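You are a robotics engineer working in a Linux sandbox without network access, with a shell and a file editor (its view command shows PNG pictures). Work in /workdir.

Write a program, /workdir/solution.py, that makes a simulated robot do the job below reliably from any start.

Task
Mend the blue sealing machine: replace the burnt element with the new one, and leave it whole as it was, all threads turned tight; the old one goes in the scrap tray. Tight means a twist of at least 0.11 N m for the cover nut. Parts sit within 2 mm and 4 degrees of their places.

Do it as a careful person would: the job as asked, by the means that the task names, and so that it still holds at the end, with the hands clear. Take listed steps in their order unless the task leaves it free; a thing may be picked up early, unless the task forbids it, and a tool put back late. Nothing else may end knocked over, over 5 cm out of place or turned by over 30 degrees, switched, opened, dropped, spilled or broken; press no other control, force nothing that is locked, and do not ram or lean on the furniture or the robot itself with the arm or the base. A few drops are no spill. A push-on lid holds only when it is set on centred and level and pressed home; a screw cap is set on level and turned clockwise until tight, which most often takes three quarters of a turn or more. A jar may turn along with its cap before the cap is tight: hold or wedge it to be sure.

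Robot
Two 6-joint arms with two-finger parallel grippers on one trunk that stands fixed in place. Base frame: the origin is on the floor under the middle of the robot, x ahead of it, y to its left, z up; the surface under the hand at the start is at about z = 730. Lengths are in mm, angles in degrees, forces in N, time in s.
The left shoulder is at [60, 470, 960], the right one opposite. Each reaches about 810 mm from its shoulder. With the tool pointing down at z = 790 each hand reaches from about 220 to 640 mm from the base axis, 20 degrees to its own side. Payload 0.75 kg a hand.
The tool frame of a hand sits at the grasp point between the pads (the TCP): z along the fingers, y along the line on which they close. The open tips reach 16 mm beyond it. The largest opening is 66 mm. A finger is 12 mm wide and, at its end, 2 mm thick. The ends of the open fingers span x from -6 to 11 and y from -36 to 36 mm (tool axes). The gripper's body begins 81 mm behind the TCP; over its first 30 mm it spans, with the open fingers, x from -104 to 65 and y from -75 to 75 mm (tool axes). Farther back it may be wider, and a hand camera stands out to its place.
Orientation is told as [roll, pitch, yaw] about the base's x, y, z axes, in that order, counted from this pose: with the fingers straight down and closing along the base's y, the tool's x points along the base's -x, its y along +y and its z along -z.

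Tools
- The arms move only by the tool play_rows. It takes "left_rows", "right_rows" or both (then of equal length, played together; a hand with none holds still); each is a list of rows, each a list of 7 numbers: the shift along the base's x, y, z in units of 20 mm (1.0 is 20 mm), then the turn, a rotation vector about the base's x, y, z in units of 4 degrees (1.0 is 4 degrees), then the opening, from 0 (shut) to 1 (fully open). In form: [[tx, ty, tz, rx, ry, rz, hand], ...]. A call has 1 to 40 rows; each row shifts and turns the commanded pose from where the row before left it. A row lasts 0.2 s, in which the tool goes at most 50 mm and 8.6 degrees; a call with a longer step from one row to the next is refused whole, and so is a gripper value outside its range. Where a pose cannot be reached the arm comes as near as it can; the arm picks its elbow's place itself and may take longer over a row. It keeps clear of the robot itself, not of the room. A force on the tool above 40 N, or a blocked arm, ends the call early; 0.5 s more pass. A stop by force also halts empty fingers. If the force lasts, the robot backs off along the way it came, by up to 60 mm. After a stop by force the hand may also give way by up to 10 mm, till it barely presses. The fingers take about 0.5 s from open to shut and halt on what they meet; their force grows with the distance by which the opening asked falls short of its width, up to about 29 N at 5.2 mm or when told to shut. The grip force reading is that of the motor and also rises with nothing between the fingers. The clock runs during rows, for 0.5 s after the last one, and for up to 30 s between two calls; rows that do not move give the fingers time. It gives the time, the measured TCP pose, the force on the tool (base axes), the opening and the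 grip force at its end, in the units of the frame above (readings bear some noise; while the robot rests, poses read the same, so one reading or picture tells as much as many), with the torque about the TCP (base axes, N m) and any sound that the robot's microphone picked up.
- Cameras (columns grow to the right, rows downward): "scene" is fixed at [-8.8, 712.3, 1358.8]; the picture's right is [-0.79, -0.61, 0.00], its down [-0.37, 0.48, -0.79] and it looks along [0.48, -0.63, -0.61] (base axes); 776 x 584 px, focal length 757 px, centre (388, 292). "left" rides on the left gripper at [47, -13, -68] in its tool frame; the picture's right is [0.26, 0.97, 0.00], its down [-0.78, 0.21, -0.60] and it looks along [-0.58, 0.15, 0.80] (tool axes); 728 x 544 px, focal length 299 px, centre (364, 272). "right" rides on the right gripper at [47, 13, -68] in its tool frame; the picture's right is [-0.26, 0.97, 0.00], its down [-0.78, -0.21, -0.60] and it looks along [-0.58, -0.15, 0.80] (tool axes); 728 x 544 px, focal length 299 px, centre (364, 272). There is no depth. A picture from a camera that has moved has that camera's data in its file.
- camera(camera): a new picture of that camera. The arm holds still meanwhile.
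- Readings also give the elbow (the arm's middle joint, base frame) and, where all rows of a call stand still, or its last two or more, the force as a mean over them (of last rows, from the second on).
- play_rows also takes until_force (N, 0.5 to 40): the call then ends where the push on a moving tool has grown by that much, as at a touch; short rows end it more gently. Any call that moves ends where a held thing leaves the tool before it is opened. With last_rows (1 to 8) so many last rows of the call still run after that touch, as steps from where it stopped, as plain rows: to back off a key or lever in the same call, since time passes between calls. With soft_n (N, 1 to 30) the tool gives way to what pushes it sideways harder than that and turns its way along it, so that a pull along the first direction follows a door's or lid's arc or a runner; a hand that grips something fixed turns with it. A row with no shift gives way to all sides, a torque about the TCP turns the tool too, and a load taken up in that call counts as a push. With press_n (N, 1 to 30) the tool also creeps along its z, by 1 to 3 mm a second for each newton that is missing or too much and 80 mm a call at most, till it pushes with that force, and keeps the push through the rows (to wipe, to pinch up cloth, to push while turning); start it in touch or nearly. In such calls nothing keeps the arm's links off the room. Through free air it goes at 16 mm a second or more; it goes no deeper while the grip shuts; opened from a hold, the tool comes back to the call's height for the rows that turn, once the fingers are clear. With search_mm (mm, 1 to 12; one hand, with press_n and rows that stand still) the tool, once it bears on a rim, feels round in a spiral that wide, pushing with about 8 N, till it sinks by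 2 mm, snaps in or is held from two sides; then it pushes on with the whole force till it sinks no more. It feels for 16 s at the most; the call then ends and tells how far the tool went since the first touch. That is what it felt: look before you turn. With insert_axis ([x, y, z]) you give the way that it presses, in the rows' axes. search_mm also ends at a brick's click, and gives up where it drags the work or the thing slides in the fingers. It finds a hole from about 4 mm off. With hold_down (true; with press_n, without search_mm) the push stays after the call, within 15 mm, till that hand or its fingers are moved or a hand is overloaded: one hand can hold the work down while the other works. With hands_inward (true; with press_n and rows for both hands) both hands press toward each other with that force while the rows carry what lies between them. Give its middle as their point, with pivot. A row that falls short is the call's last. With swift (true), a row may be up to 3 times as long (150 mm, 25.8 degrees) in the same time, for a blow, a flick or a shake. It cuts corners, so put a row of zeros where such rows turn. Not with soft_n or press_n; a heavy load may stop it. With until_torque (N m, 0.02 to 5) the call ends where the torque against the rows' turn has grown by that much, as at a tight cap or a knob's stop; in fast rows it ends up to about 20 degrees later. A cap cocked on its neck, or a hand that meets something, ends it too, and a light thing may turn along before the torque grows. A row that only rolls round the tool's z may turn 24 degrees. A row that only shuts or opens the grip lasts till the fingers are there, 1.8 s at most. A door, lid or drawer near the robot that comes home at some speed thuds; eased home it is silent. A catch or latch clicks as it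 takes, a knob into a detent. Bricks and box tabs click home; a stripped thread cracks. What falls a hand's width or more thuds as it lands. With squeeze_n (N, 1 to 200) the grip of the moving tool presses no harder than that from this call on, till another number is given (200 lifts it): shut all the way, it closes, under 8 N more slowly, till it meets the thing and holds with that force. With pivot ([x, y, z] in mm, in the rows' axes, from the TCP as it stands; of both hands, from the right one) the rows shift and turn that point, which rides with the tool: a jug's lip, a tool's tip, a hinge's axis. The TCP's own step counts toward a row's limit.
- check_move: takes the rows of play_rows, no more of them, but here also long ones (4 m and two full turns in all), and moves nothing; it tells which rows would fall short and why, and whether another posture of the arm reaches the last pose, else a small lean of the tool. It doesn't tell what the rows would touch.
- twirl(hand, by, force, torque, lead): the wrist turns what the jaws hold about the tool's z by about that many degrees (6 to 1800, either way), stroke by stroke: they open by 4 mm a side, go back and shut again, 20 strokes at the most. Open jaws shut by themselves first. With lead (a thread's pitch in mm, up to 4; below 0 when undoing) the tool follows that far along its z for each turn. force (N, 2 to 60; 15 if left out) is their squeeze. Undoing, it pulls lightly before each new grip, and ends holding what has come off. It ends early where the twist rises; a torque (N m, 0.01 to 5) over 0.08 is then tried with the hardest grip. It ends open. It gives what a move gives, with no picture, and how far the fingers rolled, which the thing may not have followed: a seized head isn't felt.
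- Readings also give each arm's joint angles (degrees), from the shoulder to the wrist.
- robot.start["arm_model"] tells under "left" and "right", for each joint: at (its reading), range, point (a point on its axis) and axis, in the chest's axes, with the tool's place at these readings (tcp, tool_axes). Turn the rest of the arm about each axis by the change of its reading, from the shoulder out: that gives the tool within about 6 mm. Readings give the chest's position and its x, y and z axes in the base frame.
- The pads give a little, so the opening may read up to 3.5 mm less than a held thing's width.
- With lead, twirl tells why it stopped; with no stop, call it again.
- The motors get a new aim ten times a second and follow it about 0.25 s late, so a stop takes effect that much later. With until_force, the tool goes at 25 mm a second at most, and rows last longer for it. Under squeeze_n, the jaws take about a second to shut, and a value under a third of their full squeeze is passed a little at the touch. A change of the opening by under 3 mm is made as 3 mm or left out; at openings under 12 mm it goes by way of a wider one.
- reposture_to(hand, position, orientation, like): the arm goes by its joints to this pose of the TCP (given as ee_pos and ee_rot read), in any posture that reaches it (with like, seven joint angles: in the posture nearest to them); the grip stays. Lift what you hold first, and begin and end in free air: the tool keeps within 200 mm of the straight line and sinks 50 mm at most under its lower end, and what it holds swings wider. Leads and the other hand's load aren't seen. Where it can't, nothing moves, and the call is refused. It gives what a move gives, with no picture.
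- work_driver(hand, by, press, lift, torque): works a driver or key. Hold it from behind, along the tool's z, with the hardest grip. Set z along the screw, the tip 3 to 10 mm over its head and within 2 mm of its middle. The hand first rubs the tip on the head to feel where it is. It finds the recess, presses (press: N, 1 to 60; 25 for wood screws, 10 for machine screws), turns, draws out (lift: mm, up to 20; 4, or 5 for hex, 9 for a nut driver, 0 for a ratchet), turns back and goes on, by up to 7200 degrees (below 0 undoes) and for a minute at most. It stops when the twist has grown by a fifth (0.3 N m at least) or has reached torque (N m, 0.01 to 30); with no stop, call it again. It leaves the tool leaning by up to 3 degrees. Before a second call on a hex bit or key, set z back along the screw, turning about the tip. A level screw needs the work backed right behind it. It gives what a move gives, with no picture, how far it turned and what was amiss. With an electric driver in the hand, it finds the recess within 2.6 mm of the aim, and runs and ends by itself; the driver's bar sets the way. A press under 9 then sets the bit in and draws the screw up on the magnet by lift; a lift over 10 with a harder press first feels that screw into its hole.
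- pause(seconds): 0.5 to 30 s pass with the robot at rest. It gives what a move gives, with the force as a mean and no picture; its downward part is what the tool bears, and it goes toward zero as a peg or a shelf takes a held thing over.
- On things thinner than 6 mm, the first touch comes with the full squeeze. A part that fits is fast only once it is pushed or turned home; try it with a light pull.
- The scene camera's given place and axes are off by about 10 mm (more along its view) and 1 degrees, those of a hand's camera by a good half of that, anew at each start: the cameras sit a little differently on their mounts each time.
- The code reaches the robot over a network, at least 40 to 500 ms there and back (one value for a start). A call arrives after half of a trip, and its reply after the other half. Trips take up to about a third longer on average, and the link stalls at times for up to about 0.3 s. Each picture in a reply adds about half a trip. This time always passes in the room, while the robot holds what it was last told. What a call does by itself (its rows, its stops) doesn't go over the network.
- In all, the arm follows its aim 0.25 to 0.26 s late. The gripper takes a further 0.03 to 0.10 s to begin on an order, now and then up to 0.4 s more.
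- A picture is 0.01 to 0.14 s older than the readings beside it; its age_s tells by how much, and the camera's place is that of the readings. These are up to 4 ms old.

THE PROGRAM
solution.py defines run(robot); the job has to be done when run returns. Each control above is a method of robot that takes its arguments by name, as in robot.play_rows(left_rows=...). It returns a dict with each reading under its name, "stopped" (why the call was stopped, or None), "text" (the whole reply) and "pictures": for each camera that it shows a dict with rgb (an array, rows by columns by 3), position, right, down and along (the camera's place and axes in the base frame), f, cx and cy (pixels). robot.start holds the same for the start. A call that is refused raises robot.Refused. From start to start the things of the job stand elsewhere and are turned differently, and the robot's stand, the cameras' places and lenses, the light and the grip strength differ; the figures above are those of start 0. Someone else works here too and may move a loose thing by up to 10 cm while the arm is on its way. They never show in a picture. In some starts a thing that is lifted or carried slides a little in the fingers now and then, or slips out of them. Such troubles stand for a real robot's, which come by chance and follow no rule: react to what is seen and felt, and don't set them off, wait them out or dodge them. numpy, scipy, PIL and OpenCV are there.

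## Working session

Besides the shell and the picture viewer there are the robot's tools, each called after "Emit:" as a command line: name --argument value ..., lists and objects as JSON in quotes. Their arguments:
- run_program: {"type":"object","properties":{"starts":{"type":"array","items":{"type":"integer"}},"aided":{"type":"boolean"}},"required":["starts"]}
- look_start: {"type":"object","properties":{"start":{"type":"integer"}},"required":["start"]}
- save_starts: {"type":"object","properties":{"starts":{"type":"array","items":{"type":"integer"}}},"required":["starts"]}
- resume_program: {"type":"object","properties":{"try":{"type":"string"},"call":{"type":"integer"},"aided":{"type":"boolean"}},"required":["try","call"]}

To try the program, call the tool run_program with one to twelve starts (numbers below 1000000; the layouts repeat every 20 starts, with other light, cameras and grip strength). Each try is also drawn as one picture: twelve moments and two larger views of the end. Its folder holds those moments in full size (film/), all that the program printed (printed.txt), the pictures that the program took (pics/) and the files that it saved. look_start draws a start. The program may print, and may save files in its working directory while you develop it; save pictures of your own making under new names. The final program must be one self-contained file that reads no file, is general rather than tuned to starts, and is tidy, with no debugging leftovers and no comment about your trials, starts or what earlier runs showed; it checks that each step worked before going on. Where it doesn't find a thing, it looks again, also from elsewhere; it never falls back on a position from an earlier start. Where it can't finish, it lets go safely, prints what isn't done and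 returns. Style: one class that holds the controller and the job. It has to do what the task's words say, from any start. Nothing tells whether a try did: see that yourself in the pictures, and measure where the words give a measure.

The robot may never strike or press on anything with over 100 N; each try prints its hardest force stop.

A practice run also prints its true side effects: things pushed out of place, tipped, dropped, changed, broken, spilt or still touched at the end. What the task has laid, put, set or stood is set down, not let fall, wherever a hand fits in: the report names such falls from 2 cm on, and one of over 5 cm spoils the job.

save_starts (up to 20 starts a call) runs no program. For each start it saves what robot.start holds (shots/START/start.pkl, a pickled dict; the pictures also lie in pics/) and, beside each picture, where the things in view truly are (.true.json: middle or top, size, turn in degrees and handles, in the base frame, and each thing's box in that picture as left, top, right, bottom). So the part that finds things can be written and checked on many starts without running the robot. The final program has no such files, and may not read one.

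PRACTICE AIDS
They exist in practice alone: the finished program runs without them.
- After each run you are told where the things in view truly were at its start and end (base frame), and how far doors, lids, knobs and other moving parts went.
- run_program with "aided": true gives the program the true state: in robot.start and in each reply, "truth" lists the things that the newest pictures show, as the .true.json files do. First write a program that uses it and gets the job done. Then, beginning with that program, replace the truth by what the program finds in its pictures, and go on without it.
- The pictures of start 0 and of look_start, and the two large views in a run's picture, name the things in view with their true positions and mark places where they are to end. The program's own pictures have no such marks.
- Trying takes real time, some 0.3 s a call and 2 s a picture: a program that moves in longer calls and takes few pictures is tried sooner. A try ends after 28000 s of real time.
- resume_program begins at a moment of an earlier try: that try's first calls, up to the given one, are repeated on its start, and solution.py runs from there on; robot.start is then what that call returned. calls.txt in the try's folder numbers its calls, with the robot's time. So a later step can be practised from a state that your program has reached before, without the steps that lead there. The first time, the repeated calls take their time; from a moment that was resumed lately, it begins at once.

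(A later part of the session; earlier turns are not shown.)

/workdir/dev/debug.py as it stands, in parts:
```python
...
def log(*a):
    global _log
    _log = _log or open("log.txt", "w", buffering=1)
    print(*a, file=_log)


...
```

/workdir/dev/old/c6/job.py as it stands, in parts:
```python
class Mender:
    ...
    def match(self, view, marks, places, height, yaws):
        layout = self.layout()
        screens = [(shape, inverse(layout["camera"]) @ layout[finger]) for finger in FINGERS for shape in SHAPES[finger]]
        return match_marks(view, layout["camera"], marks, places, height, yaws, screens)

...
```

```bash
cd /workdir; grep -nE "\[(5[2-6][0-9])\]" runs/071_start430/log.txt | cut -c1-240
```

```text
572:      . [520] t=1124.2 p=[-28.42  41.49  87.37] yaw=-149.0 tilt=[0.23 0.08] F=[2.1, 2.6, 0.3] M=[0.1, -0.09, -0.02] w=21.2 g=7.3 lag=[-0.23 -0.56  0.24  0.38  0.09 -0.25]
573:      . [521] t=1125.7 p=[-28.22  41.63  87.3 ] yaw=-148.6 tilt=[ 0.53 -0.21] F=[-4.1, 0.6, 4.1] M=[-0.05, 0.22, -0.07] w=21.2 g=7.1 lag=[-0.9   0.46  0.21 -0.76 -0.8   0.02]
574:      . [522] t=1130.2 p=[-27.64  41.22  84.42] yaw=-121.6 tilt=[ 0.64 -0.27] F=[1.6, 4.9, 3.0] M=[-0.17, 0.12, 0.16] w=21.2 g=7.5 lag=[-0.86  0.19  0.08 -0.65 -0.37  1.01]
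575:      . [523] t=1131.7 p=[-27.74  41.2   84.5 ] yaw=-121.6 tilt=[ 0.47 -0.17] F=[-3.7, -3.4, 0.7] M=[0.06, -0.14, -0.08] w=21.2 g=7.9 lag=[ 0.07 -0.01  0.03 -0.22 -0.08  0.17]
576:      . [524] t=1133.7 p=[-29.23  42.32  84.39] yaw=-121.5 tilt=[ 0.39 -0.12] F=[1.3, 1.0, 0.9] M=[-0.03, 0.17, 0.04] w=30.0 g=0.0 lag=[-0.11  0.01 -0.03 -0.33 -0.06  0.15]
577:      . [525] t=1136.2 p=[-30.42  40.13  84.85] yaw=0.6 tilt=[ 0.09 -0.77] F=[-2.0, -3.9, -0.6] M=[0.06, -0.09, -0.07] w=30.2 g=0.0 lag=[-0.12  0.02  0.05 -0.07 -0.9  -0.01]
578:look 121 [526] board:0.41/169[ 0.04 -0.07  0.18] sealer:0.41/169[2.02 0.69 1.07] cover:0.89/42[-1.41 -0.23 -0.12] nut 1:0.15/76[0.08 0.74]
579:      . [527] t=1138.9 p=[-29.85  40.63 143.06] yaw=0.9 tilt=[-0.   -0.99] F=[-0.3, 0.1, -4.6] M=[0.03, -0.08, -0.09] w=30.2 g=0.1 lag=[-0.12 -1.15  0.11  0.01 -0.91 -0.04]
580:      . [528] t=1141.4 p=[ 11.02   1.64 148.92] yaw=0.3 tilt=[-0.24  0.38] F=[-9.3, -6.6, -0.8] M=[0.01, -0.12, -0.1] w=66.0 g=0.0 lag=[-0.11  0.4   0.54 -0.3  -0.87  0.12]
581:look 122 [529] board:0.95/355[0.27 0.11 0.05] sealer:0.95/355[0.87 0.48 0.65] cover:1.00/119[-0.59  0.83 -0.31]
582:      . [530] t=1146.9 p=[-22.92  43.48 106.76] yaw=0.4 tilt=[0.97 0.83] F=[3.1, 1.1, 3.7] M=[-0.03, 0.05, 0.05] w=30.0 g=0.1 lag=[ 0.4   0.92  0.63 -0.11  0.4   0.75]
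583:look 123 [531] board:0.76/187[ 0.74  0.   -0.08] sealer:0.76/187[-0.   -0.45 -0.42] cover:0.98/55[ 0.05 -0.41  0.06] nut 1:0.78/72[ 0.22 -1.62]
585:      . [532] t=1150.8 p=[-26.03  40.87 101.87] yaw=-150.9 tilt=[-0.84 -1.53] F=[-7.1, -8.1, 0.0] M=[0.05, -0.07, -0.13] w=30.0 g=0.1 lag=[ 0.11 -0.61  2.22  0.61 -2.74 -0.8 ]
586:      . [533] t=1152.3 p=[-27.34  45.24  90.25] yaw=-149.3 tilt=[0.64 0.25] F=[4.0, 2.1, 2.0] M=[-0.05, 0.05, -0.07] w=30.0 g=0.0 lag=[ 0.1  -0.59  2.83  0.92 -2.73 -0.91]
587:      . [534] t=1153.8 p=[-30.89  43.34  86.5 ] yaw=-149.0 tilt=[0.02 0.1 ] F=[0.0, 0.8, 1.9] M=[-0.05, 0.01, -0.02] w=30.0 g=0.1 lag=[-0.34 -0.34  0.37  0.38 -0.04 -0.26]
588:      . [535] t=1155.2 p=[-29.8   42.22  86.21] yaw=-149.4 tilt=[0.07 0.03] F=[-4.1, -3.9, 0.3] M=[0.08, -0.02, 0.06] w=30.0 g=0.0 lag=[-0.49 -0.35 -0.33 -0.02  0.23  0.28]
589:      . [536] t=1156.7 p=[-30.29  41.51  87.08] yaw=-149.5 tilt=[-0.22 -0.27] F=[-7.1, -6.3, -0.2] M=[0.13, -0.04, 0.1] w=30.0 g=0.1 lag=[-0.55 -0.54 -0.28  0.3  -0.1   0.24]
590:      . [537] t=1158.2 p=[-29.    41.48  86.99] yaw=-149.7 tilt=[-0.15  0.01] F=[0.1, 1.4, 0.7] M=[-0.13, 0.03, -0.01] w=30.0 g=0.1 lag=[-0.38 -0.67  0.31  0.28 -0.19 -0.27]
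591:      . [538] t=1160.2 p=[-29.09  41.78  86.88] yaw=-149.7 tilt=[-0.15  0.01] F=[-1.9, -1.5, 0.8] M=[-0.01, 0.01, 0.11] w=21.1 g=6.9 lag=[-0.42 -0.7   0.35  0.28 -0.2  -0.31]
592:      . [539] t=1161.7 p=[-28.11  41.89  84.23] yaw=-149.4 tilt=[ 0.17 -0.14] F=[-5.8, -1.8, 7.4] M=[0.05, 0.14, -0.09] w=21.1 g=7.3 lag=[-0.64  0.2   0.16 -0.63 -0.28  0.07]
593:      . [540] t=1166.2 p=[-28.56  41.56  79.39] yaw=-122.7 tilt=[ 0.67 -0.5 ] F=[-5.6, -3.7, 1.9] M=[0.1, -0.15, 0.17] w=21.1 g=7.5 lag=[-0.89 -0.11 -0.32  0.05  0.61  0.22]
594:      . [541] t=1167.7 p=[-28.56  41.59  79.31] yaw=-122.6 tilt=[ 0.87 -0.74] F=[-1.9, -0.6, 6.4] M=[-0.01, 0.17, 0.03] w=21.2 g=7.7 lag=[-0.13 -0.03  0.03  0.36 -0.03 -0.2 ]
595:      . [542] t=1169.7 p=[-31.13  43.52  78.98] yaw=-122.5 tilt=[ 0.61 -0.58] F=[-0.5, 0.8, 0.7] M=[0.01, 0.13, -0.06] w=29.8 g=0.2 lag=[-0.39 -0.02 -0.05  0.02 -0.02 -0.2 ]
596:      . [543] t=1172.2 p=[-30.01  43.4   74.56] yaw=0.8 tilt=[1.2  0.23] F=[1.2, 2.9, 1.7] M=[0.09, 0.05, -0.13] w=30.0 g=0.2 lag=[-0.21 -0.04 -1.01 -0.18  1.86 -0.49]
597:look 124 [544] board:0.72/151[ 0.34 -0.16 -0.18] sealer:0.72/151[-0.63 -0.02 -0.12] cover:0.99/39[0.5 0.3 0.2] nut 1:0.75/77[-0.02 -0.33]
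599:      . [545] t=1176.7 p=[-32.91  61.71  78.3 ] yaw=-152.2 tilt=[0.91 2.63] F=[0.1, 12.2, -5.0] M=[0.7, -0.3, -2.23] w=32.6 g=5.1 lag=[-1.35 -0.67  0.84 -2.1   2.18 -4.28]
600:      . [546] t=1178.3 p=[-35.74  51.81  79.88] yaw=-148.3 tilt=[-0.16  0.23] F=[8.1, 26.1, -10.5] M=[1.29, -1.4, -2.53] w=33.3 g=7.4 lag=[-2.67 -1.78  1.28 -2.42  2.91 -4.45]
601:      . [547] t=1179.8 p=[-37.41  44.69  81.04] yaw=-147.4 tilt=[-0.62 -0.58] F=[6.9, 26.6, -15.4] M=[1.32, -1.14, -2.0] w=33.3 g=8.0 lag=[-1.39 -1.31  0.03 -0.5   0.46  0.32]
602:      . [548] t=1181.3 p=[-37.41  40.02  82.94] yaw=-147.4 tilt=[-1.45 -1.5 ] F=[-4.8, 16.8, -15.7] M=[0.95, -0.75, -1.34] w=33.4 g=7.8 lag=[-1.02 -1.31 -0.28 -0.43 -1.18  1.57]
603:      . [549] t=1182.8 p=[-37.01  39.91  83.04] yaw=-147.6 tilt=[-1.43 -1.35] F=[-5.4, 14.6, -15.3] M=[0.33, -0.32, -0.8] w=33.1 g=7.3 lag=[-0.94 -1.26 -0.47 -0.3  -1.68  1.79]
604:      . [550] t=1184.2 p=[-32.65  38.3   83.87] yaw=-148.7 tilt=[-1.16 -0.66] F=[-6.0, 15.2, -12.3] M=[0.18, 0.14, -0.51] w=32.8 g=6.2 lag=[-0.32 -1.1  -0.77 -0.84 -1.06  1.46]
605:      . [551] t=1185.7 p=[-30.95  37.49  84.39] yaw=-149.3 tilt=[-0.92 -0.83] F=[-13.4, 5.7, -15.0] M=[0.31, 0.08, -0.23] w=32.8 g=6.6 lag=[ 0.2  -1.13 -0.67 -0.51 -1.16  0.8 ]
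606:      . [552] t=1190.0 p=[  7.82   9.99 101.26] yaw=-152.6 tilt=[ 2.95 -0.52] F=[0.1, -1.4, -3.1] M=[0.07, -0.04, -0.12] w=0.0 g=19.8 lag=[4.7  0.77 0.08 2.22 0.58 0.62]
607:      . [553] t=1191.6 p=[ 44.86 -23.63 106.57] yaw=-155.6 tilt=[ 6.   -1.44] F=[-4.9, -2.7, -3.0] M=[0.07, -0.01, -0.11] w=0.0 g=19.3 lag=[4.23 0.48 1.15 2.   0.36 0.62]
608:      . [554] t=1196.1 p=[ 49.79 -25.17 105.22] yaw=-129.6 tilt=[5.82 0.34] F=[10.5, 5.7, -2.7] M=[-0.02, 0.06, 0.07] w=0.0 g=19.4 lag=[5.35 0.35 1.14 0.1  1.5  2.6 ]
609:      . [555] t=1197.8 p=[ 81.97 -55.01 114.35] yaw=-132.2 tilt=[7.86 1.12] F=[-6.5, -2.0, -1.9] M=[-0.1, 0.04, -0.08] w=0.0 g=19.6 lag=[ 4.78 -0.07  1.86 -0.12  0.62  2.36]
610:      . [556] t=1199.9 p=[ 82.07 -55.01 114.56] yaw=-132.2 tilt=[7.92 1.2 ] F=[0.4, 0.2, -0.4] M=[0.01, 0.0, -0.05] w=30.0 g=0.1 lag=[ 4.8  -0.01  1.79 -0.16  0.73  2.39]
611:      . [557] t=1201.9 p=[ 86.15 -52.03 134.55] yaw=-131.8 tilt=[8.44 1.81] F=[-0.2, -0.2, -5.1] M=[0.03, -0.05, -0.09] w=30.0 g=0.1 lag=[ 4.84 -0.98  2.08 -0.13  0.9   2.15]
612:      . [558] t=1204.4 p=[ 85.96 -48.75 147.58] yaw=-13.8 tilt=[6.55 2.47] F=[-8.8, -2.7, 0.8] M=[0.01, 0.04, -0.1] w=30.0 g=0.1 lag=[ 0.69 -1.14  3.86 -1.96 -4.1   1.76]
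613:look 125 [559] board:0.00/51[0. 0. 0.] sealer:0.00/51[0. 0. 0.] cover:0.00/13[0. 0. 0.] nut 1:0.00/0[0. 0.]
614:      . [560] t=1208.6 p=[ 13.58  -3.69 137.57] yaw=0.1 tilt=[-0.34 -0.52] F=[9.1, 7.3, -2.1] M=[0.03, -0.09, -0.08] w=66.0 g=0.0 lag=[ 1.2  -2.16  4.12 -1.24 -3.68  1.49]
615:look 126 [561] board:0.00/360[-0.13  0.03 -0.08] sealer:0.00/360[-4.12 -1.77  0.62] cover:0.00/125[0. 0. 0.]
616:spot 127 [561] sealer in board of 0 0.00 False
617:      . [562] t=1212.1 p=[ 10.72  -1.58 218.53] yaw=0.0 tilt=[-0.4  -0.46] F=[0.8, -0.1, -4.8] M=[0.01, -0.12, 0.07] w=66.0 g=0.1 lag=[ 0.57 -1.26  0.24 -0.32 -0.9   1.03]
618:spot 128 [563] sealer in board of 2 0.10 [110.55  25.1    0.  ] yaw 13.2 tilt 0.0
619:      . [564] t=1220.2 p=[ -3.71  10.4  222.66] yaw=110.2 tilt=[-1.31 -0.46] F=[2.0, 1.0, -2.0] M=[-0.1, 0.01, -0.06] w=66.0 g=0.1 lag=[ 0.51 -1.84  2.67 -0.82 -2.75  0.13]
620:spot 129 [565] sealer in board of 2 0.15 [70.   12.29  0.  ] yaw -6.7 tilt 0.0
621:      . [567] t=1234.1 p=[ -4.04  -4.66 221.88] yaw=-109.8 tilt=[-0.71 -0.42] F=[8.0, 6.7, 0.1] M=[-0.01, -0.05, 0.12] w=66.0 g=0.0 lag=[-0.47 -1.88  2.56 -0.07 -2.12  0.4 ]
622:spot 130 [568] sealer in board of 2 0.21 [-85.89 -26.75  -0.  ] yaw 15.6 tilt 0.0
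623:      . [569] t=1242.3 p=[-153.95   39.22  222.04] yaw=0.3 tilt=[-0.02 -0.01] F=[5.9, 7.2, 0.2] M=[-0.08, 0.11, 0.02] w=66.0 g=0.0 lag=[ 0.21 -0.74  0.8  -0.08 -0.7   0.29]
```

```bash
cd /workdir; ls dev/old | tr '\n' ' '; grep -l "FRICTION - 0.2" -r dev/old | head -5; grep -n -B6 -A6 "FRICTION - 0.2" $(grep -l "FRICTION - 0.2" -r dev/old | head -1)
```

```text
ba.py ba1.py base0.py c10a c10b c11a c12a c12b c12c c5 c6 c7a c8a c9a crop.py debug.py fingerfit.py job.py job_ctx3.py kin.py m1.py model.py mont.py tools.py vis.py zoom.py dev/old/c7a/job.py
dev/old/c10b/job.py
dev/old/c12c/job.py
dev/old/c12a/job.py
dev/old/c11a/job.py
204-            start = pose
205-        return path[1:]
206-
207-    def move(self, *poses, pace=25.0):
208-        """A move through free air."""
209-        stopped = self.follow(self.path_through(poses, pace))
210:        self.aim = self.angles + SAG + np.clip(self.aim - self.angles - SAG, -FRICTION - 0.2, FRICTION + 0.2)
211-        if stopped:
212-            raise RuntimeError(f"a move was {stopped}")
213-        if np.linalg.norm(gap(self.where("tool"), poses[-1])[:3]) > 30:
214-            raise RuntimeError("a move fell short")
215-
216-    def reach(self, pose, pace=3.0, **options):
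```

```bash
cd /workdir; grep -hE "^   \[[0-9]+\]" runs/07*/log.txt runs/068*/log.txt | sed -E 's/\[[0-9]+\]//; s/[0-9.]+/N/g' | sort | uniq -c | sort -rn | head -30 | cut -c1-260
```

```text
     46     heard: snap
     46     heard: pop
     28     stopped in row N (left hand): the torque grew by the amount asked; the commanded pose is now the measured one
     16     stopped in row N (right hand): the torque grew by the amount asked; the commanded pose is now the measured one
      5     right hand out of reach, approached as far as the arm can: row N (row N: joint N, N at its end (N is at the shoulder); short by N mm and N degrees)
      1     stopped in row N (right hand): the arm was blocked; the commanded pose is now the measured one
      1     stopped in row N (left hand): the held thing left the tool; the commanded pose is now the measured one
      1     heard: thud | stopped in row N (left hand): the held thing left the tool; the commanded pose is now the measured one
```

```bash
cd /workdir; sed -n 505,600p runs/071_start430/log.txt | cut -c1-200
```

```text
      . [458] t=1004.6 p=[-1.96  0.84 95.36] yaw=-89.6 tilt=[ 0.61 -0.59] F=[-0.6, 0.5, 5.1] M=[-0.04, 0.08, -0.05] w=21.4 g=24.6 lag=[-0.42  1.   -0.12 -0.02 -0.38 -0.32]
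      . [459] t=1006.3 p=[-0.46 -1.19 91.16] yaw=-89.7 tilt=[ 0.41 -1.19] F=[-6.2, -5.6, 0.2] M=[0.0, 0.04, 0.08] w=21.4 g=24.8 lag=[-0.46  0.65 -0.56 -0.11 -0.11  0.1 ]
      . [460] t=1009.1 p=[-0.43 -1.54 81.38] yaw=-89.8 tilt=[ 0.4  -0.69] F=[-2.5, -1.1, 8.5] M=[-0.1, 0.05, -0.04] w=21.4 g=25.0 lag=[-0.37  1.14  0.21 -0.1  -0.59 -0.14]
      . [461] t=1010.6 p=[-0.53 -1.54 81.38] yaw=-89.8 tilt=[ 0.4  -0.69] F=[1.4, 0.6, -0.5] M=[0.09, -0.17, 0.09] w=21.4 g=25.1 lag=[-0.01  0.01 -0.02 -0.    0.01 -0.01]
      . [462] t=1012.3 p=[-0.34 -1.83 81.09] yaw=-89.9 tilt=[ 0.5  -0.78] F=[6.9, 4.3, 0.4] M=[-0.05, 0.15, 0.09] w=34.4 g=0.1 lag=[-0.02  0.   -0.07  0.16  0.08 -0.2 ]
      . [463] t=1014.3 p=[ -2.75  -2.99 101.02] yaw=-89.9 tilt=[ 0.22 -0.91] F=[-0.8, -0.5, -3.9] M=[0.03, -0.09, -0.05] w=34.4 g=0.0 lag=[-0.1  -0.56 -0.95  0.1   0.34 -0.32]
      . [464] t=1016.2 p=[ -2.93  -3.06 146.93] yaw=-89.9 tilt=[ 0.26 -0.96] F=[-0.9, -0.3, -5.5] M=[0.03, -0.1, -0.02] w=34.4 g=0.1 lag=[-0.17 -0.48 -0.45  0.24  0.05 -0.53]
      . [465] t=1022.1 p=[  8.35   2.4  145.72] yaw=0.2 tilt=[-1.24  0.05] F=[-9.2, -6.4, 0.1] M=[0.03, -0.11, -0.09] w=66.0 g=0.1 lag=[-0.23  0.02  0.68 -0.59 -1.26 -0.08]
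look 110 [466] board:0.98/273[ 0.19 -0.04 -0.  ] sealer:0.98/273[0.45 0.09 0.03] cover:1.00/117[-1.16 -0.96 -0.39  0.01 -0.08 -0.1 ]
   truth 
== checkpoint fit_cover 466 1022.1
      . [467] t=1026.4 p=[-147.63   42.96  146.74] yaw=-0.3 tilt=[0.68 0.51] F=[5.8, 5.5, -2.9] M=[0.06, 0.02, 0.09] w=66.0 g=0.0 lag=[ 0.35 -0.65  0.92 -0.12  0.11  0.03]
look 111 [468] board:0.93/177[ 0.45 -0.18 -0.05] sealer:0.97/130[ 0.39 -0.8  -0.07] cover:0.94/59[-0.08 -0.06 -0.  ] nut 1:0.83/47[ 0.46  0.23 -0.  ]
      . [469] t=1030.2 p=[-159.78   42.31   45.53] yaw=0.1 tilt=[-0.36  0.39] F=[1.3, 2.0, 2.2] M=[-0.08, 0.05, -0.04] w=32.0 g=0.1 lag=[ 0.4   0.46  0.53 -0.67  0.23  0.6 ]
look 112 [470] board:0.61/110[ 0.35  0.03 -0.06] sealer:0.08/38[ 0.58 -0.88 -0.04] cover:0.01/34[ 0.03 -0.   -0.  ] nut 1:0.89/72[-0.32 -0.27 -0.01]
      . [471] t=1032.4 p=[-158.5    40.31   35.62] yaw=0.1 tilt=[ 0.2  -0.08] F=[2.4, 0.4, 3.2] M=[-0.07, 0.08, 0.06] w=32.0 g=0.0 lag=[ 0.42  0.63  0.49 -0.15  0.1   0.5 ]
look 113 [472] board:0.85/81[ 0.53  0.07 -0.11] sealer:0.39/8[ 0.86 -0.72 -0.21] cover:0.00/0[0. 0. 0.] nut 1:0.88/73[ 0.07 -0.07 -0.02]
      . [473] t=1034.5 p=[-159.79   40.19   21.76] yaw=0.3 tilt=[-0.07 -0.11] F=[0.8, 1.4, 2.7] M=[-0.08, 0.08, -0.08] w=32.0 g=0.0 lag=[ 0.39  0.68  0.44  0.05 -0.07  0.06]
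look 114 [474] board:0.89/75[0.64 0.02 0.08] sealer:0.04/1[ 0.   -0.86  0.07] cover:0.04/1[ 0.   -0.05  0.01] nut 1:0.89/75[-0.59 -0.01  0.05]
      . [475] t=1036.9 p=[-159.86   40.27   20.75] yaw=0.4 tilt=[ 0.12 -0.07] F=[0.9, 0.3, 2.9] M=[-0.12, 0.07, -0.1] w=20.9 g=25.2 lag=[ 0.38  0.61  0.47  0.05 -0.02  0.15]
      . [476] t=1040.0 p=[-159.97   39.59   35.59] yaw=0.5 tilt=[ 0.05 -0.2 ] F=[0.4, 1.3, -4.9] M=[-0.08, 0.07, -0.1] w=20.9 g=25.4 lag=[ 0.34 -0.76 -0.08 -0.02  0.22  0.27]
      . [477] t=1044.9 p=[-27.15  42.75 102.32] yaw=0.4 tilt=[ 0.03 -0.37] F=[1.1, 2.4, 2.7] M=[-0.11, 0.06, -0.07] w=20.9 g=25.1 lag=[-0.06  0.31  0.73 -0.04 -0.23 -0.14]
look 115 [478] board:0.72/110[ 0.34 -0.01 -0.  ] sealer:0.72/110[ 0.48 -0.19 -0.05] cover:1.00/44[-0.31 -0.27  0.02] nut 1:0.63/59[ 0.06  0.03 -0.4 ]
      . [479] t=1047.0 p=[-27.25  43.43  91.81] yaw=0.0 tilt=[-0.06 -0.31] F=[1.0, 0.7, 3.7] M=[-0.14, 0.06, 0.15] w=20.9 g=24.6 lag=[-0.29  0.03  0.83  0.1  -0.3   0.4 ]
      . [480] t=1048.5 p=[-27.59  41.41  89.23] yaw=-0.0 tilt=[-0.07 -0.21] F=[5.9, 7.3, -4.3] M=[0.12, -0.12, -0.08] w=20.9 g=25.4 lag=[-0.34 -1.17  0.08  0.06  0.34 -0.32]
      . [481] t=1050.0 p=[-26.87  39.51  94.63] yaw=0.1 tilt=[-0.06 -0.43] F=[2.3, 3.3, -2.6] M=[-0.06, 0.07, -0.11] w=20.9 g=24.8 lag=[-0.24 -0.71 -0.46 -0.08  0.12 -0.14]
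      . [482] t=1052.5 p=[-25.09  41.81  91.38] yaw=-0.1 tilt=[0.43 0.09] F=[-0.9, -1.9, 5.5] M=[-0.06, 0.12, 0.12] w=20.9 g=25.0 lag=[ 0.12  0.87 -0.3   0.21  0.02  0.38]
      . [483] t=1054.1 p=[-26.19  41.7   90.65] yaw=0.1 tilt=[ 0.13 -0.02] F=[-3.7, -3.0, 1.8] M=[0.01, -0.07, -0.06] w=20.9 g=25.0 lag=[ 0.16  0.98 -0.56  0.17  0.3  -0.21]
      . [484] t=1055.6 p=[-26.4   41.79  87.54] yaw=0.1 tilt=[ 0.03 -0.01] F=[-2.3, -3.0, 2.5] M=[-0.06, 0.12, 0.01] w=20.9 g=25.0 lag=[ 0.2   0.84 -0.72 -0.22  0.34  0.68]
      . [485] t=1057.5 p=[-26.59  41.9   86.44] yaw=0.1 tilt=[ 0.03 -0.21] F=[0.9, 1.5, 9.0] M=[-0.01, 0.16, 0.08] w=20.9 g=24.5 lag=[ 0.17  1.06  0.22 -0.25 -0.38  0.69]
      . [486] t=1058.9 p=[-26.69  41.89  86.53] yaw=0.1 tilt=[-0.07 -0.11] F=[1.6, 2.9, 0.6] M=[-0.01, -0.09, -0.04] w=20.9 g=24.9 lag=[ 0.05  0.02 -0.02 -0.16 -0.01  0.12]
      . [487] t=1060.6 p=[-26.71  41.89  85.25] yaw=0.1 tilt=[ 0.03 -0.01] F=[5.1, 6.3, -0.6] M=[-0.1, 0.12, -0.03] w=29.9 g=0.0 lag=[ 0.05 -0.01 -0.24 -0.16  0.39  0.13]
      . [488] t=1062.1 p=[-26.81  41.79  85.15] yaw=0.1 tilt=[ 0.03 -0.01] F=[5.7, 5.2, -0.9] M=[-0.05, 0.09, -0.03] w=29.9 g=0.1 lag=[ 0.05  0.   -0.29 -0.16  0.42  0.21]
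look 116 [489] board:0.25/163[ 0.68 -0.15  0.07] sealer:0.25/163[ 4.32 -0.39  0.26] cover:0.23/43[ 0.    0.34 -0.05] nut 1:0.21/76[-0.08  0.2 ]
      . [490] t=1064.8 p=[-28.36  39.47 142.6 ] yaw=0.1 tilt=[-0.51 -0.69] F=[-0.5, -0.3, -4.9] M=[0.11, 0.01, 0.04] w=29.9 g=0.1 lag=[-0.03 -0.86 -0.47 -0.08 -0.1   0.25]
      . [491] t=1067.3 p=[  9.36   0.55 146.24] yaw=0.0 tilt=[-0.14  0.4 ] F=[-4.6, -2.3, 1.7] M=[-0.09, 0.04, -0.07] w=65.9 g=0.0 lag=[-0.15  0.66 -0.58 -0.18  0.18 -0.16]
look 117 [492] board:0.96/357[ 0.08 -0.04 -0.01] sealer:0.96/357[-0.25  0.08  0.04] cover:1.00/120[ 0.31  0.34 -0.04]
      . [493] t=1071.0 p=[-26.55  40.4  103.81] yaw=0.3 tilt=[0.13 0.19] F=[1.6, 0.6, 3.0] M=[-0.11, 0.11, 0.08] w=29.9 g=0.0 lag=[ 0.41  1.01 -0.32 -0.23  0.28  0.77]
look 118 [494] board:0.76/193[ 0.57  0.05 -0.2 ] sealer:0.76/193[ 0.07 -0.49 -0.06] cover:1.00/55[-0.22 -0.28 -0.03] nut 1:0.79/73[ 0.14 -0.43]
   rise 5.57 [] []
      . [495] t=1074.9 p=[-28.14  38.84  99.33] yaw=-150.1 tilt=[-0.46 -0.86] F=[-5.5, -5.0, 0.6] M=[0.07, -0.14, -0.09] w=29.9 g=0.0 lag=[ 0.26  0.45 -0.46  0.27 -0.06 -0.2 ]
      . [496] t=1076.3 p=[-31.05  42.19  97.84] yaw=-149.3 tilt=[-0.35 -0.46] F=[8.3, 8.3, -2.7] M=[-0.06, 0.1, -0.11] w=29.9 g=0.1 lag=[ 0.14 -0.95  0.26  0.36 -0.25 -0.56]
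      . [497] t=1077.8 p=[-30.94  42.41  99.96] yaw=-148.9 tilt=[-0.18 -0.37] F=[5.2, 5.8, -1.9] M=[-0.03, -0.07, -0.07] w=29.9 g=0.0 lag=[-0.33 -1.09  0.35  0.51 -0.48 -0.57]
      . [498] t=1079.3 p=[-29.35  42.97 102.56] yaw=-149.3 tilt=[-0.02  0.54] F=[4.5, 6.0, -2.3] M=[0.0, -0.08, -0.06] w=29.9 g=0.1 lag=[-0.34 -0.66  0.22  0.   -0.02 -0.41]
      . [499] t=1080.8 p=[-28.64  41.59 102.79] yaw=-149.2 tilt=[0.15 0.06] F=[-5.0, -3.9, -0.6] M=[0.07, 0.01, 0.07] w=29.9 g=0.0 lag=[-0.35  0.61 -0.38  0.02 -0.    0.3 ]
      . [500] t=1082.2 p=[-28.35  42.24  89.32] yaw=-149.5 tilt=[0.17 0.22] F=[1.5, 1.3, 3.8] M=[-0.13, 0.03, 0.13] w=29.9 g=0.1 lag=[-0.36  0.78  0.37  0.41 -0.2   0.03]
      . [501] t=1083.7 p=[-28.98  40.14  87.03] yaw=-149.3 tilt=[ 0.15 -0.14] F=[1.8, 2.9, 2.5] M=[-0.02, 0.12, -0.09] w=29.9 g=0.1 lag=[-0.34  0.92  0.01  0.32  0.19 -0.71]
      . [502] t=1086.0 p=[-30.18  40.84  86.52] yaw=-148.8 tilt=[0.04 0.02] F=[0.0, 0.3, 3.0] M=[0.09, -0.08, 0.07] w=21.1 g=7.4 lag=[-0.42  0.89 -0.17  0.11  0.36 -0.1 ]
      . [503] t=1087.4 p=[-30.18  40.94  86.42] yaw=-148.8 tilt=[0.04 0.02] F=[3.0, 4.9, 5.4] M=[-0.13, 0.12, -0.09] w=21.1 g=7.5 lag=[-0.19  0.52  0.26 -0.4  -0.38 -0.01]
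      . [504] t=1092.0 p=[-31.19  40.23  84.11] yaw=-122.2 tilt=[-0.16 -0.24] F=[1.7, 2.6, 4.7] M=[-0.07, 0.16, 0.1] w=21.1 g=7.1 lag=[-0.22  0.31  0.14 -0.37 -0.38  0.55]
      . [505] t=1093.5 p=[-31.29  40.22  84.2 ] yaw=-122.3 tilt=[-0.25 -0.19] F=[-2.6, -2.7, -3.1] M=[0.06, -0.16, -0.04] w=21.1 g=7.0 lag=[ 0.03  0.01  0.   -0.11 -0.03 -0.02]
      . [506] t=1095.5 p=[-31.88  40.91  84.38] yaw=-122.4 tilt=[-0.41 -0.08] F=[-0.2, 0.0, 1.2] M=[-0.06, -0.02, -0.04] w=30.0 g=0.0 lag=[ 0.01 -0.01  0.08 -0.33 -0.13 -0.05]
      . [507] t=1098.0 p=[-33.36  39.4   85.12] yaw=0.3 tilt=[-0.87 -0.58] F=[-6.1, -6.1, -1.1] M=[0.08, -0.01, -0.13] w=30.1 g=0.0 lag=[ 0.   -0.03  0.26 -0.31 -1.05  0.14]
look 119 [508] board:0.71/169[ 0.36  0.03 -0.28] sealer:0.71/169[-2.27 -0.45  0.54] cover:0.91/42[ 1.6   0.18 -0.46] nut 1:0.82/75[ 0.35 -0.18]
   rise 5.39 [] []
      . [509] t=1101.9 p=[-27.09  41.82  85.79] yaw=-149.9 tilt=[ 0.01 -0.02] F=[4.3, 4.4, -0.1] M=[-0.07, 0.08, -0.08] w=30.1 g=0.0 lag=[ 0.01  0.06  0.2   0.08  0.06 -0.19]
      . [510] t=1103.3 p=[-29.1   41.16  87.2 ] yaw=-149.5 tilt=[ 0.01 -0.03] F=[7.8, 7.9, -3.4] M=[0.07, -0.07, -0.09] w=30.1 g=0.0 lag=[ 0.22 -0.61  0.23  0.16  0.07 -0.46]
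      . [511] t=1105.4 p=[-29.4   41.17  87.3 ] yaw=-149.5 tilt=[ 0.01 -0.03] F=[8.2, 7.9, -0.2] M=[-0.03, 0.12, -0.06] w=21.4 g=7.0 lag=[ 0.19 -0.56  0.17  0.15  0.09 -0.48]
      . [512] t=1106.8 p=[-28.91  41.41  86.85] yaw=-149.0 tilt=[ 0.47 -0.22] F=[0.1, 4.4, 4.2] M=[-0.01, 0.21, -0.01] w=21.4 g=6.8 lag=[-0.83  0.49  0.08 -0.6  -0.46  0.1 ]
      . [513] t=1111.3 p=[-27.92  41.69  85.35] yaw=-122.2 tilt=[ 0.52 -0.11] F=[3.6, 6.7, 3.4] M=[-0.13, 0.1, 0.15] w=21.4 g=7.0 lag=[-0.74  0.26  0.18 -0.67 -0.22  1.02]
      . [514] t=1112.9 p=[-28.12  41.69  85.46] yaw=-122.4 tilt=[ 0.52 -0.1 ] F=[0.4, 0.2, -0.1] M=[0.04, -0.16, -0.02] w=21.4 g=6.4 lag=[-0.02  0.04 -0.04 -0.    0.01 -0.21]
      . [515] t=1114.4 p=[-27.52  42.49  85.37] yaw=-122.2 tilt=[0.68 0.15] F=[6.1, 6.5, -1.1] M=[-0.07, 0.08, -0.1] w=30.4 g=0.1 lag=[-0.    0.03 -0.05 -0.08  0.32  0.04]
      . [516] t=1116.8 p=[-29.89  40.77  86.88] yaw=0.5 tilt=[-0.16 -0.45] F=[-4.0, -3.3, -0.1] M=[-0.02, 0.08, -0.08] w=30.4 g=0.1 lag=[ 0.01  0.02  0.3  -0.29 -1.11  0.17]
look 120 [517] board:0.74/171[ 0.37 -0.03 -0.14] sealer:0.74/171[-0.58  0.05 -0.26] cover:0.84/45[ 0.44 -0.16 -0.04] nut 1:0.88/75[ 0.15 -0.48]
   rise 4.91 [] []
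      . [518] t=1120.7 p=[-26.03  41.92  86.84] yaw=-149.5 tilt=[ 0.92 -0.07] F=[0.9, 2.8, -0.7] M=[-0.1, 0.07, -0.1] w=30.4 g=0.1 lag=[ 0.01 -0.03  0.38  0.25 -0.19 -0.48]
      . [519] t=1122.2 p=[-28.51  42.5   87.18] yaw=-149.0 tilt=[0.32 0.13] F=[6.7, 7.8, -3.2] M=[0.05, -0.12, -0.08] w=30.4 g=0.0 lag=[-0.33 -0.63  0.33  0.4   0.17 -0.36]
      . [520] t=1124.2 p=[-28.42  41.49  87.37] yaw=-149.0 tilt=[0.23 0.08] F=[2.1, 2.6, 0.3] M=[0.1, -0.09, -0.02] w=21.2 g=7.3 lag=[-0.23 -0.56  0.24  0.38  0.09 -0.25]
      . [521] t=1125.7 p=[-28.22  41.63  87.3 ] yaw=-148.6 tilt=[ 0.53 -0.21] F=[-4.1, 0.6, 4.1] M=[-0.05, 0.22, -0.07] w=21.2 g=7.1 lag=[-0.9   0.46  0.21 -0.76 -0.8   0.02]
      . [522] t=1130.2 p=[-27.64  41.22  84.42] yaw=-121.6 tilt=[ 0.64 -0.27] F=[1.6, 4.9, 3.0] M=[-0.17, 0.12, 0.16] w=21.2 g=7.5 lag=[-0.86  0.19  0.08 -0.65 -0.37  1.01]
      . [523] t=1131.7 p=[-27.74  41.2   84.5 ] yaw=-121.6 tilt=[ 0.47 -0.17] F=[-3.7, -3.4, 0.7] M=[0.06, -0.14, -0.08] w=21.2 g=7.9 lag=[ 0.07 -0.01  0.03 -0.22 -0.08  0.17]
      . [524] t=1133.7 p=[-29.23  42.32  84.39] yaw=-121.5 tilt=[ 0.39 -0.12] F=[1.3, 1.0, 0.9] M=[-0.03, 0.17, 0.04] w=30.0 g=0.0 lag=[-0.11  0.01 -0.03 -0.33 -0.06  0.15]
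      . [525] t=1136.2 p=[-30.42  40.13  84.85] yaw=0.6 tilt=[ 0.09 -0.77] F=[-2.0, -3.9, -0.6] M=[0.06, -0.09, -0.07] w=30.2 g=0.0 lag=[-0.12  0.02  0.05 -0.07 -0.9  -0.01]
look 121 [526] board:0.41/169[ 0.04 -0.07  0.18] sealer:0.41/169[2.02 0.69 1.07] cover:0.89/42[-1.41 -0.23 -0.12] nut 1:0.15/76[0.08 0.74]
      . [527] t=1138.9 p=[-29.85  40.63 143.06] yaw=0.9 tilt=[-0.   -0.99] F=[-0.3, 0.1, -4.6] M=[0.03, -0.08, -0.09] w=30.2 g=0.1 lag=[-0.12 -1.15  0.11  0.01 -0.91 -0.04]
      . [528] t=1141.4 p=[ 11.02   1.64 148.92] yaw=0.3 tilt=[-0.24  0.38] F=[-9.3, -6.6, -0.8] M=[0.01, -0.12, -0.1] w=66.0 g=0.0 lag=[-0.11  0.4   0.54 -0.3  -0.87  0.12]
look 122 [529] board:0.95/355[0.27 0.11 0.05] sealer:0.95/355[0.87 0.48 0.65] cover:1.00/119[-0.59  0.83 -0.31]
      . [530] t=1146.9 p=[-22.92  43.48 106.76] yaw=0.4 tilt=[0.97 0.83] F=[3.1, 1.1, 3.7] M=[-0.03, 0.05, 0.05] w=30.0 g=0.1 lag=[ 0.4   0.92  0.63 -0.11  0.4   0.75]
look 123 [531] board:0.76/187[ 0.74  0.   -0.08] sealer:0.76/187[-0.   -0.45 -0.42] cover:0.98/55[ 0.05 -0.41  0.06] nut 1:0.78/72[ 0.22 -1.62]
   rise 3.29 [] []
      . [532] t=1150.8 p=[-26.03  40.87 101.87] yaw=-150.9 tilt=[-0.84 -1.53] F=[-7.1, -8.1, 0.0] M=[0.05, -0.07, -0.13] w=30.0 g=0.1 lag=[ 0.11 -0.61  2.22  0.61 -2.74 -0.8 ]
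      . [533] t=1152.3 p=[-27.34  45.24  90.25] yaw=-149.3 tilt=[0.64 0.25] F=[4.0, 2.1, 2.0] M=[-0.05, 0.05, -0.07] w=30.0 g=0.0 lag=[ 0.1  -0.59  2.83  0.92 -2.73 -0.91]
      . [534] t=1153.8 p=[-30.89  43.34  86.5 ] yaw=-149.0 tilt=[0.02 0.1 ] F=[0.0, 0.8, 1.9] M=[-0.05, 0.01, -0.02] w=30.0 g=0.1 lag=[-0.34 -0.34  0.37  0.38 -0.04 -0.26]
      . [535] t=1155.2 p=[-29.8   42.22  86.21] yaw=-149.4 tilt=[0.07 0.03] F=[-4.1, -3.9, 0.3] M=[0.08, -0.02, 0.06] w=30.0 g=0.0 lag=[-0.49 -0.35 -0.33 -0.02  0.23  0.28]
      . [536] t=1156.7 p=[-30.29  41.51  87.08] yaw=-149.5 tilt=[-0.22 -0.27] F=[-7.1, -6.3, -0.2] M=[0.13, -0.04, 0.1] w=30.0 g=0.1 lag=[-0.55 -0.54 -0.28  0.3  -0.1   0.24]
      . [537] t=1158.2 p=[-29.    41.48  86.99] yaw=-149.7 tilt=[-0.15  0.01] F=[0.1, 1.4, 0.7] M=[-0.13, 0.03, -0.01] w=30.0 g=0.1 lag=[-0.38 -0.67  0.31  0.28 -0.19 -0.27]
      . [538] t=1160.2 p=[-29.09  41.78  86.88] yaw=-149.7 tilt=[-0.15  0.01] F=[-1.9, -1.5, 0.8] M=[-0.01, 0.01, 0.11] w=21.1 g=6.9 lag=[-0.42 -0.7   0.35  0.28 -0.2  -0.31]
      . [539] t=1161.7 p=[-28.11  41.89  84.23] yaw=-149.4 tilt=[ 0.17 -0.14] F=[-5.8, -1.8, 7.4] M=[0.05, 0.14, -0.09] w=21.1 g=7.3 lag=[-0.64  0.2   0.16 -0.63 -0.28  0.07]
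      . [540] t=1166.2 p=[-28.56  41.56  79.39] yaw=-122.7 tilt=[ 0.67 -0.5 ] F=[-5.6, -3.7, 1.9] M=[0.1, -0.15, 0.17] w=21.1 g=7.5 lag=[-0.89 -0.11 -0.32  0.05  0.61  0.22]
      . [541] t=1167.7 p=[-28.56  41.59  79.31] yaw=-122.6 tilt=[ 0.87 -0.74] F=[-1.9, -0.6, 6.4] M=[-0.01, 0.17, 0.03] w=21.2 g=7.7 lag=[-0.13 -0.03  0.03  0.36 -0.03 -0.2 ]
      . [542] t=1169.7 p=[-31.13  43.52  78.98] yaw=-122.5 tilt=[ 0.61 -0.58] F=[-0.5, 0.8, 0.7] M=[0.01, 0.13, -0.06] w=29.8 g=0.2 lag=[-0.39 -0.02 -0.05  0.02 -0.02 -0.2 ]
      . [543] t=1172.2 p=[-30.01  43.4   74.56] yaw=0.8 tilt=[1.2  0.23] F=[1.2, 2.9, 1.7] M=[0.09, 0.05, -0.13] w=30.0 g=0.2 lag=[-0.21 -0.04 -1.01 -0.18  1.86 -0.49]
look 124 [544] board:0.72/151[ 0.34 -0.16 -0.18] sealer:0.72/151[-0.63 -0.02 -0.12] cover:0.99/39[0.5 0.3 0.2] nut 1:0.75/77[-0.02 -0.33]
   rise 2.97 [] []
      . [545] t=1176.7 p=[-32.91  61.71  78.3 ] yaw=-152.2 tilt=[0.91 2.63] F=[0.1, 12.2, -5.0] M=[0.7, -0.3, -2.23] w=32.6 g=5.1 lag=[-1.35 -0.67  0.84 -2.1   2.18 -4.28]
      . [546] t=1178.3 p=[-35.74  51.81  79.88] yaw=-148.3 tilt=[-0.16  0.23] F=[8.1, 26.1, -10.5] M=[1.29, -1.4, -2.53] w=33.3 g=7.4 lag=[-2.67 -1.78  1.28 -2.42  2.91 -4.45]
```

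```bash
cd /workdir; cat > /tmp/fm.py <<'E'
import re,glob,numpy as np
rows=[]
for f in glob.glob('runs/068*/log.txt')+glob.glob('runs/071*/log.txt'):
    if '430' in f or '414' in f: continue
    for l in open(f):
        m=re.match(r'\s+\. \[(\d+)\].*p=\[(.*?)\].*F=\[(.*?)\] M=\[(.*?)\] w=(\S+) g=(\S+) lag=\[(.*?)\]',l)
        if m:
            F=np.array(eval('['+m[3]+']'));M=np.array(eval('['+m[4]+']'))
            rows.append((np.linalg.norm(F[:2]),F[2],np.linalg.norm(M),abs(M[2]),float(m[5]),f,int(m[1]),l.strip()[:190]))
a=np.array([r[:5] for r in rows])
print(len(a))
for q in (50,90,99,99.9,100): print(q,np.percentile(a[:,:4],q,axis=0))
for k in (0,2):
    for r in sorted(rows,key=lambda r:-r[k])[:14]: print(r[5][5:17],r[7])
    print()
E
python3 /tmp/fm.py
```

```text
13177
50 [2.80178515 0.         0.13928388 0.07      ]
90 [8.68331734 3.74       0.21118712 0.13      ]
99 [11.90263771 10.5         0.34485359  0.2       ]
99.9 [14.22461146 16.4296      0.45524409  0.36      ]
100 [16.28557644 24.6         0.64451532  0.44      ]
068_start404 . [384] t=716.9 p=[-107.5  -172.76  186.55] yaw=-0.1 tilt=[0.22 0.79] F=[-6.1, 15.1, -2.6] M=[-0.08, -0.03, -0.09] w=12.8 g=32.4 lag=[ 0.14 -0.74  1.31  0.5  -0.83  0.24]
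068_start410 . [448] t=825.3 p=[-53.1  144.53 145.73] yaw=-0.3 tilt=[-0.07 -0.01] F=[-8.6, -13.4, -1.8] M=[0.06, -0.08, 0.11] w=65.9 g=0.1 lag=[ 0.35  0.63 -0.64  0.18  0.24  0.5 ]
068_start404 . [368] t=685.3 p=[-105.32 -170.76  190.83] yaw=-0.2 tilt=[0.26 0.2 ] F=[-5.9, 14.4, -2.4] M=[-0.1, -0.1, -0.1] w=66.0 g=0.0 lag=[ 0.5   0.07  0.5   0.14 -0.57  0.89]
068_start407 . [711] t=1322.2 p=[ 30.56 -41.25  77.98] yaw=39.8 tilt=[-0.09 -0.35] F=[12.9, 8.3, -4.8] M=[-0.1, 0.01, 0.04] w=26.8 g=0.1 lag=[-0.19 -1.34  0.72  0.44 -0.01  0.02]
071_start418 . [438] t=846.0 p=[ 10.67  45.64 149.62] yaw=0.2 tilt=[0.3 0.4] F=[10.8, 10.8, -1.0] M=[-0.04, 0.05, -0.06] w=66.1 g=0.0 lag=[-0.27 -0.56  0.75 -0.35 -0.21 -0.29]
068_start407 . [383] t=714.1 p=[-0.72 47.74 84.18] yaw=-89.7 tilt=[ 0.01 -1.44] F=[10.7, 10.6, -3.7] M=[-0.13, -0.03, -0.18] w=12.8 g=33.0 lag=[ 0.04 -0.97  0.27  0.07  0.21 -0.26]
068_start410 . [309] t=569.8 p=[-1.61 87.66 94.9 ] yaw=-0.0 tilt=[-0.29 -0.05] F=[10.6, 10.5, -1.3] M=[-0.12, 0.01, 0.13] w=26.9 g=0.2 lag=[ 0.39 -0.78  0.01 -0.15  0.24  0.6 ]
071_start418 . [430] t=832.1 p=[ 0.06 86.31 94.65] yaw=0.0 tilt=[-0.33  0.24] F=[-9.6, -11.4, 0.6] M=[0.05, -0.13, -0.07] w=15.1 g=33.2 lag=[ 0.44  0.46 -0.33 -0.03 -0.12  0.05]
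068_start410 . [453] t=833.7 p=[-69.2  148.51  27.72] yaw=-45.0 tilt=[-0.33 -0.12] F=[8.0, 12.4, -4.5] M=[-0.13, -0.01, -0.03] w=26.9 g=0.0 lag=[-0.67 -0.86  0.27  0.23  0.08 -0.8 ]
071_start438 . [424] t=782.0 p=[ 12.63  46.55 148.7 ] yaw=0.0 tilt=[0.73 0.32] F=[9.7, 11.0, -0.5] M=[-0.05, 0.12, -0.16] w=66.0 g=0.0 lag=[-0.33 -0.87  1.11 -0.09 -0.17 -0.56]
068_start404 . [22] t=63.4 p=[-110.99 -166.86  187.17] yaw=0.3 tilt=[-0.1   0.19] F=[-5.3, 13.6, -2.4] M=[-0.12, 0.01, -0.08] w=66.0 g=0.0 lag=[ 0.07  0.77 -1.28  0.43  0.51 -0.02]
068_start404 . [767] t=1457.3 p=[-108.03 -171.3   188.46] yaw=0.1 tilt=[0.13 0.16] F=[-5.1, 13.6, -3.7] M=[-0.08, -0.06, -0.11] w=65.5 g=0.0 lag=[ 0.11  1.02 -1.48 -0.07  0.59  0.32]
071_start418 . [429] t=830.8 p=[-0.5  83.98 91.96] yaw=-0.5 tilt=[-0.13 -0.09] F=[-8.6, -11.6, 1.1] M=[0.1, -0.04, 0.06] w=15.1 g=32.7 lag=[ 0.24  0.63 -1.16 -0.14  0.43  0.21]
068_start407 . [418] t=787.1 p=[ 10.93  44.28 147.02] yaw=0.0 tilt=[0.17 0.24] F=[9.6, 10.5, -1.2] M=[0.0, 0.11, -0.15] w=66.0 g=0.0 lag=[-0.15 -0.7   0.48 -0.32 -0.27 -0.3 ]

071_start418 . [291] t=564.7 p=[-103.2  -381.38   18.27] yaw=-89.5 tilt=[ 1.18 -0.58] F=[-3.5, 0.8, 15.1] M=[0.07, 0.64, 0.03] w=21.3 g=33.5 lag=[ 0.25  1.41 -0.34  0.23 -0.02 -0.2 ]
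071_start428 . [287] t=542.6 p=[-105.22 -379.86   18.59] yaw=-90.6 tilt=[ 0.24 -0.62] F=[-7.3, 0.3, 24.6] M=[0.27, 0.55, 0.05] w=21.7 g=22.6 lag=[-0.15  1.37 -0.46  0.1  -0.97 -0.3 ]
068_start403 . [674] t=1208.0 p=[ 30.2  -44.58  83.57] yaw=-39.4 tilt=[-0.33 -0.69] F=[-3.2, 1.1, -0.3] M=[-0.09, -0.5, 0.11] w=20.5 g=32.6 lag=[-0.12 -0.31  0.54 -0.66  0.01 -0.09]
068_start408 . [743] t=1517.8 p=[ 31.59 -42.79  83.49] yaw=-11.2 tilt=[0.5  0.09] F=[6.8, 3.0, -1.0] M=[-0.29, 0.08, 0.41] w=20.4 g=32.4 lag=[ 0.04  0.11 -0.14  0.39  0.2   0.56]
068_start400 . [657] t=1383.3 p=[ 29.15 -43.28  83.15] yaw=-39.7 tilt=[-0.54 -0.67] F=[-4.0, 2.4, -6.9] M=[-0.04, -0.48, 0.11] w=20.5 g=32.7 lag=[ 0.06 -0.07  0.12 -0.15 -0.19  0.53]
071_start412 . [568] t=1192.8 p=[-25.53  42.14  83.5 ] yaw=-10.8 tilt=[ 0.09 -0.29] F=[3.4, -3.3, -2.4] M=[0.47, 0.04, 0.08] w=20.3 g=33.0 lag=[ 0.01 -0.02  0.01 -0.    0.01  0.11]
068_start407 . [724] t=1364.8 p=[ 29.9  -43.45  82.8 ] yaw=-39.4 tilt=[-0.04 -0.87] F=[-4.4, -4.7, 0.0] M=[0.39, -0.25, 0.1] w=20.6 g=32.8 lag=[-0.06 -0.02  0.05  0.14 -0.1  -0.13]
068_start404 . [753] t=1428.8 p=[ 30.75 -42.31  82.92] yaw=-10.7 tilt=[-0.1  -0.05] F=[-4.1, 4.5, -2.7] M=[-0.29, 0.06, 0.37] w=20.8 g=32.2 lag=[ 0.05 -0.12  0.25 -0.32 -0.09 -1.21]
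071_start418 . [622] t=1212.6 p=[-23.6   41.02  83.04] yaw=-11.0 tilt=[ 0.48 -0.25] F=[-0.6, -2.7, -2.3] M=[0.18, -0.21, 0.38] w=20.7 g=32.6 lag=[ 0.05 -0.02  0.06  0.46 -0.07  0.61]
068_start408 . [615] t=1252.4 p=[-26.71  41.75  83.61] yaw=-10.1 tilt=[ 0.06 -0.65] F=[3.4, 2.4, 1.8] M=[-0.26, 0.17, 0.35] w=20.7 g=32.7 lag=[-0.17  0.08 -0.12  0.56 -0.05  1.19]
068_start407 . [611] t=1153.9 p=[-25.03  41.48  83.58] yaw=-11.0 tilt=[ 0.18 -0.2 ] F=[-2.5, -4.7, -0.8] M=[0.26, -0.08, 0.38] w=20.6 g=33.1 lag=[ 0.01  0.06 -0.11  0.3  -0.13  0.86]
071_start438 . [736] t=1383.6 p=[ 31.03 -41.63  83.7 ] yaw=12.2 tilt=[0.06 0.12] F=[4.9, 4.4, 1.5] M=[-0.45, 0.09, -0.03] w=20.8 g=32.5 lag=[-0. -0.  0.  0. -0. -0.]
068_start400 . [662] t=1403.6 p=[ 28.71 -43.48  82.7 ] yaw=-40.0 tilt=[-0.43 -0.51] F=[-3.7, 2.1, -0.7] M=[-0.33, -0.3, 0.11] w=20.8 g=32.8 lag=[-0.14 -0.2   0.47 -0.52 -0.34 -0.07]
068_start406 . [562] t=1104.8 p=[-25.88  42.07  83.6 ] yaw=-10.0 tilt=[-0.36 -0.42] F=[-0.3, -0.5, -7.4] M=[-0.11, 0.04, 0.44] w=20.8 g=32.9 lag=[ 0.15 -0.02  0.07 -0.69 -0.06 -1.31]
```

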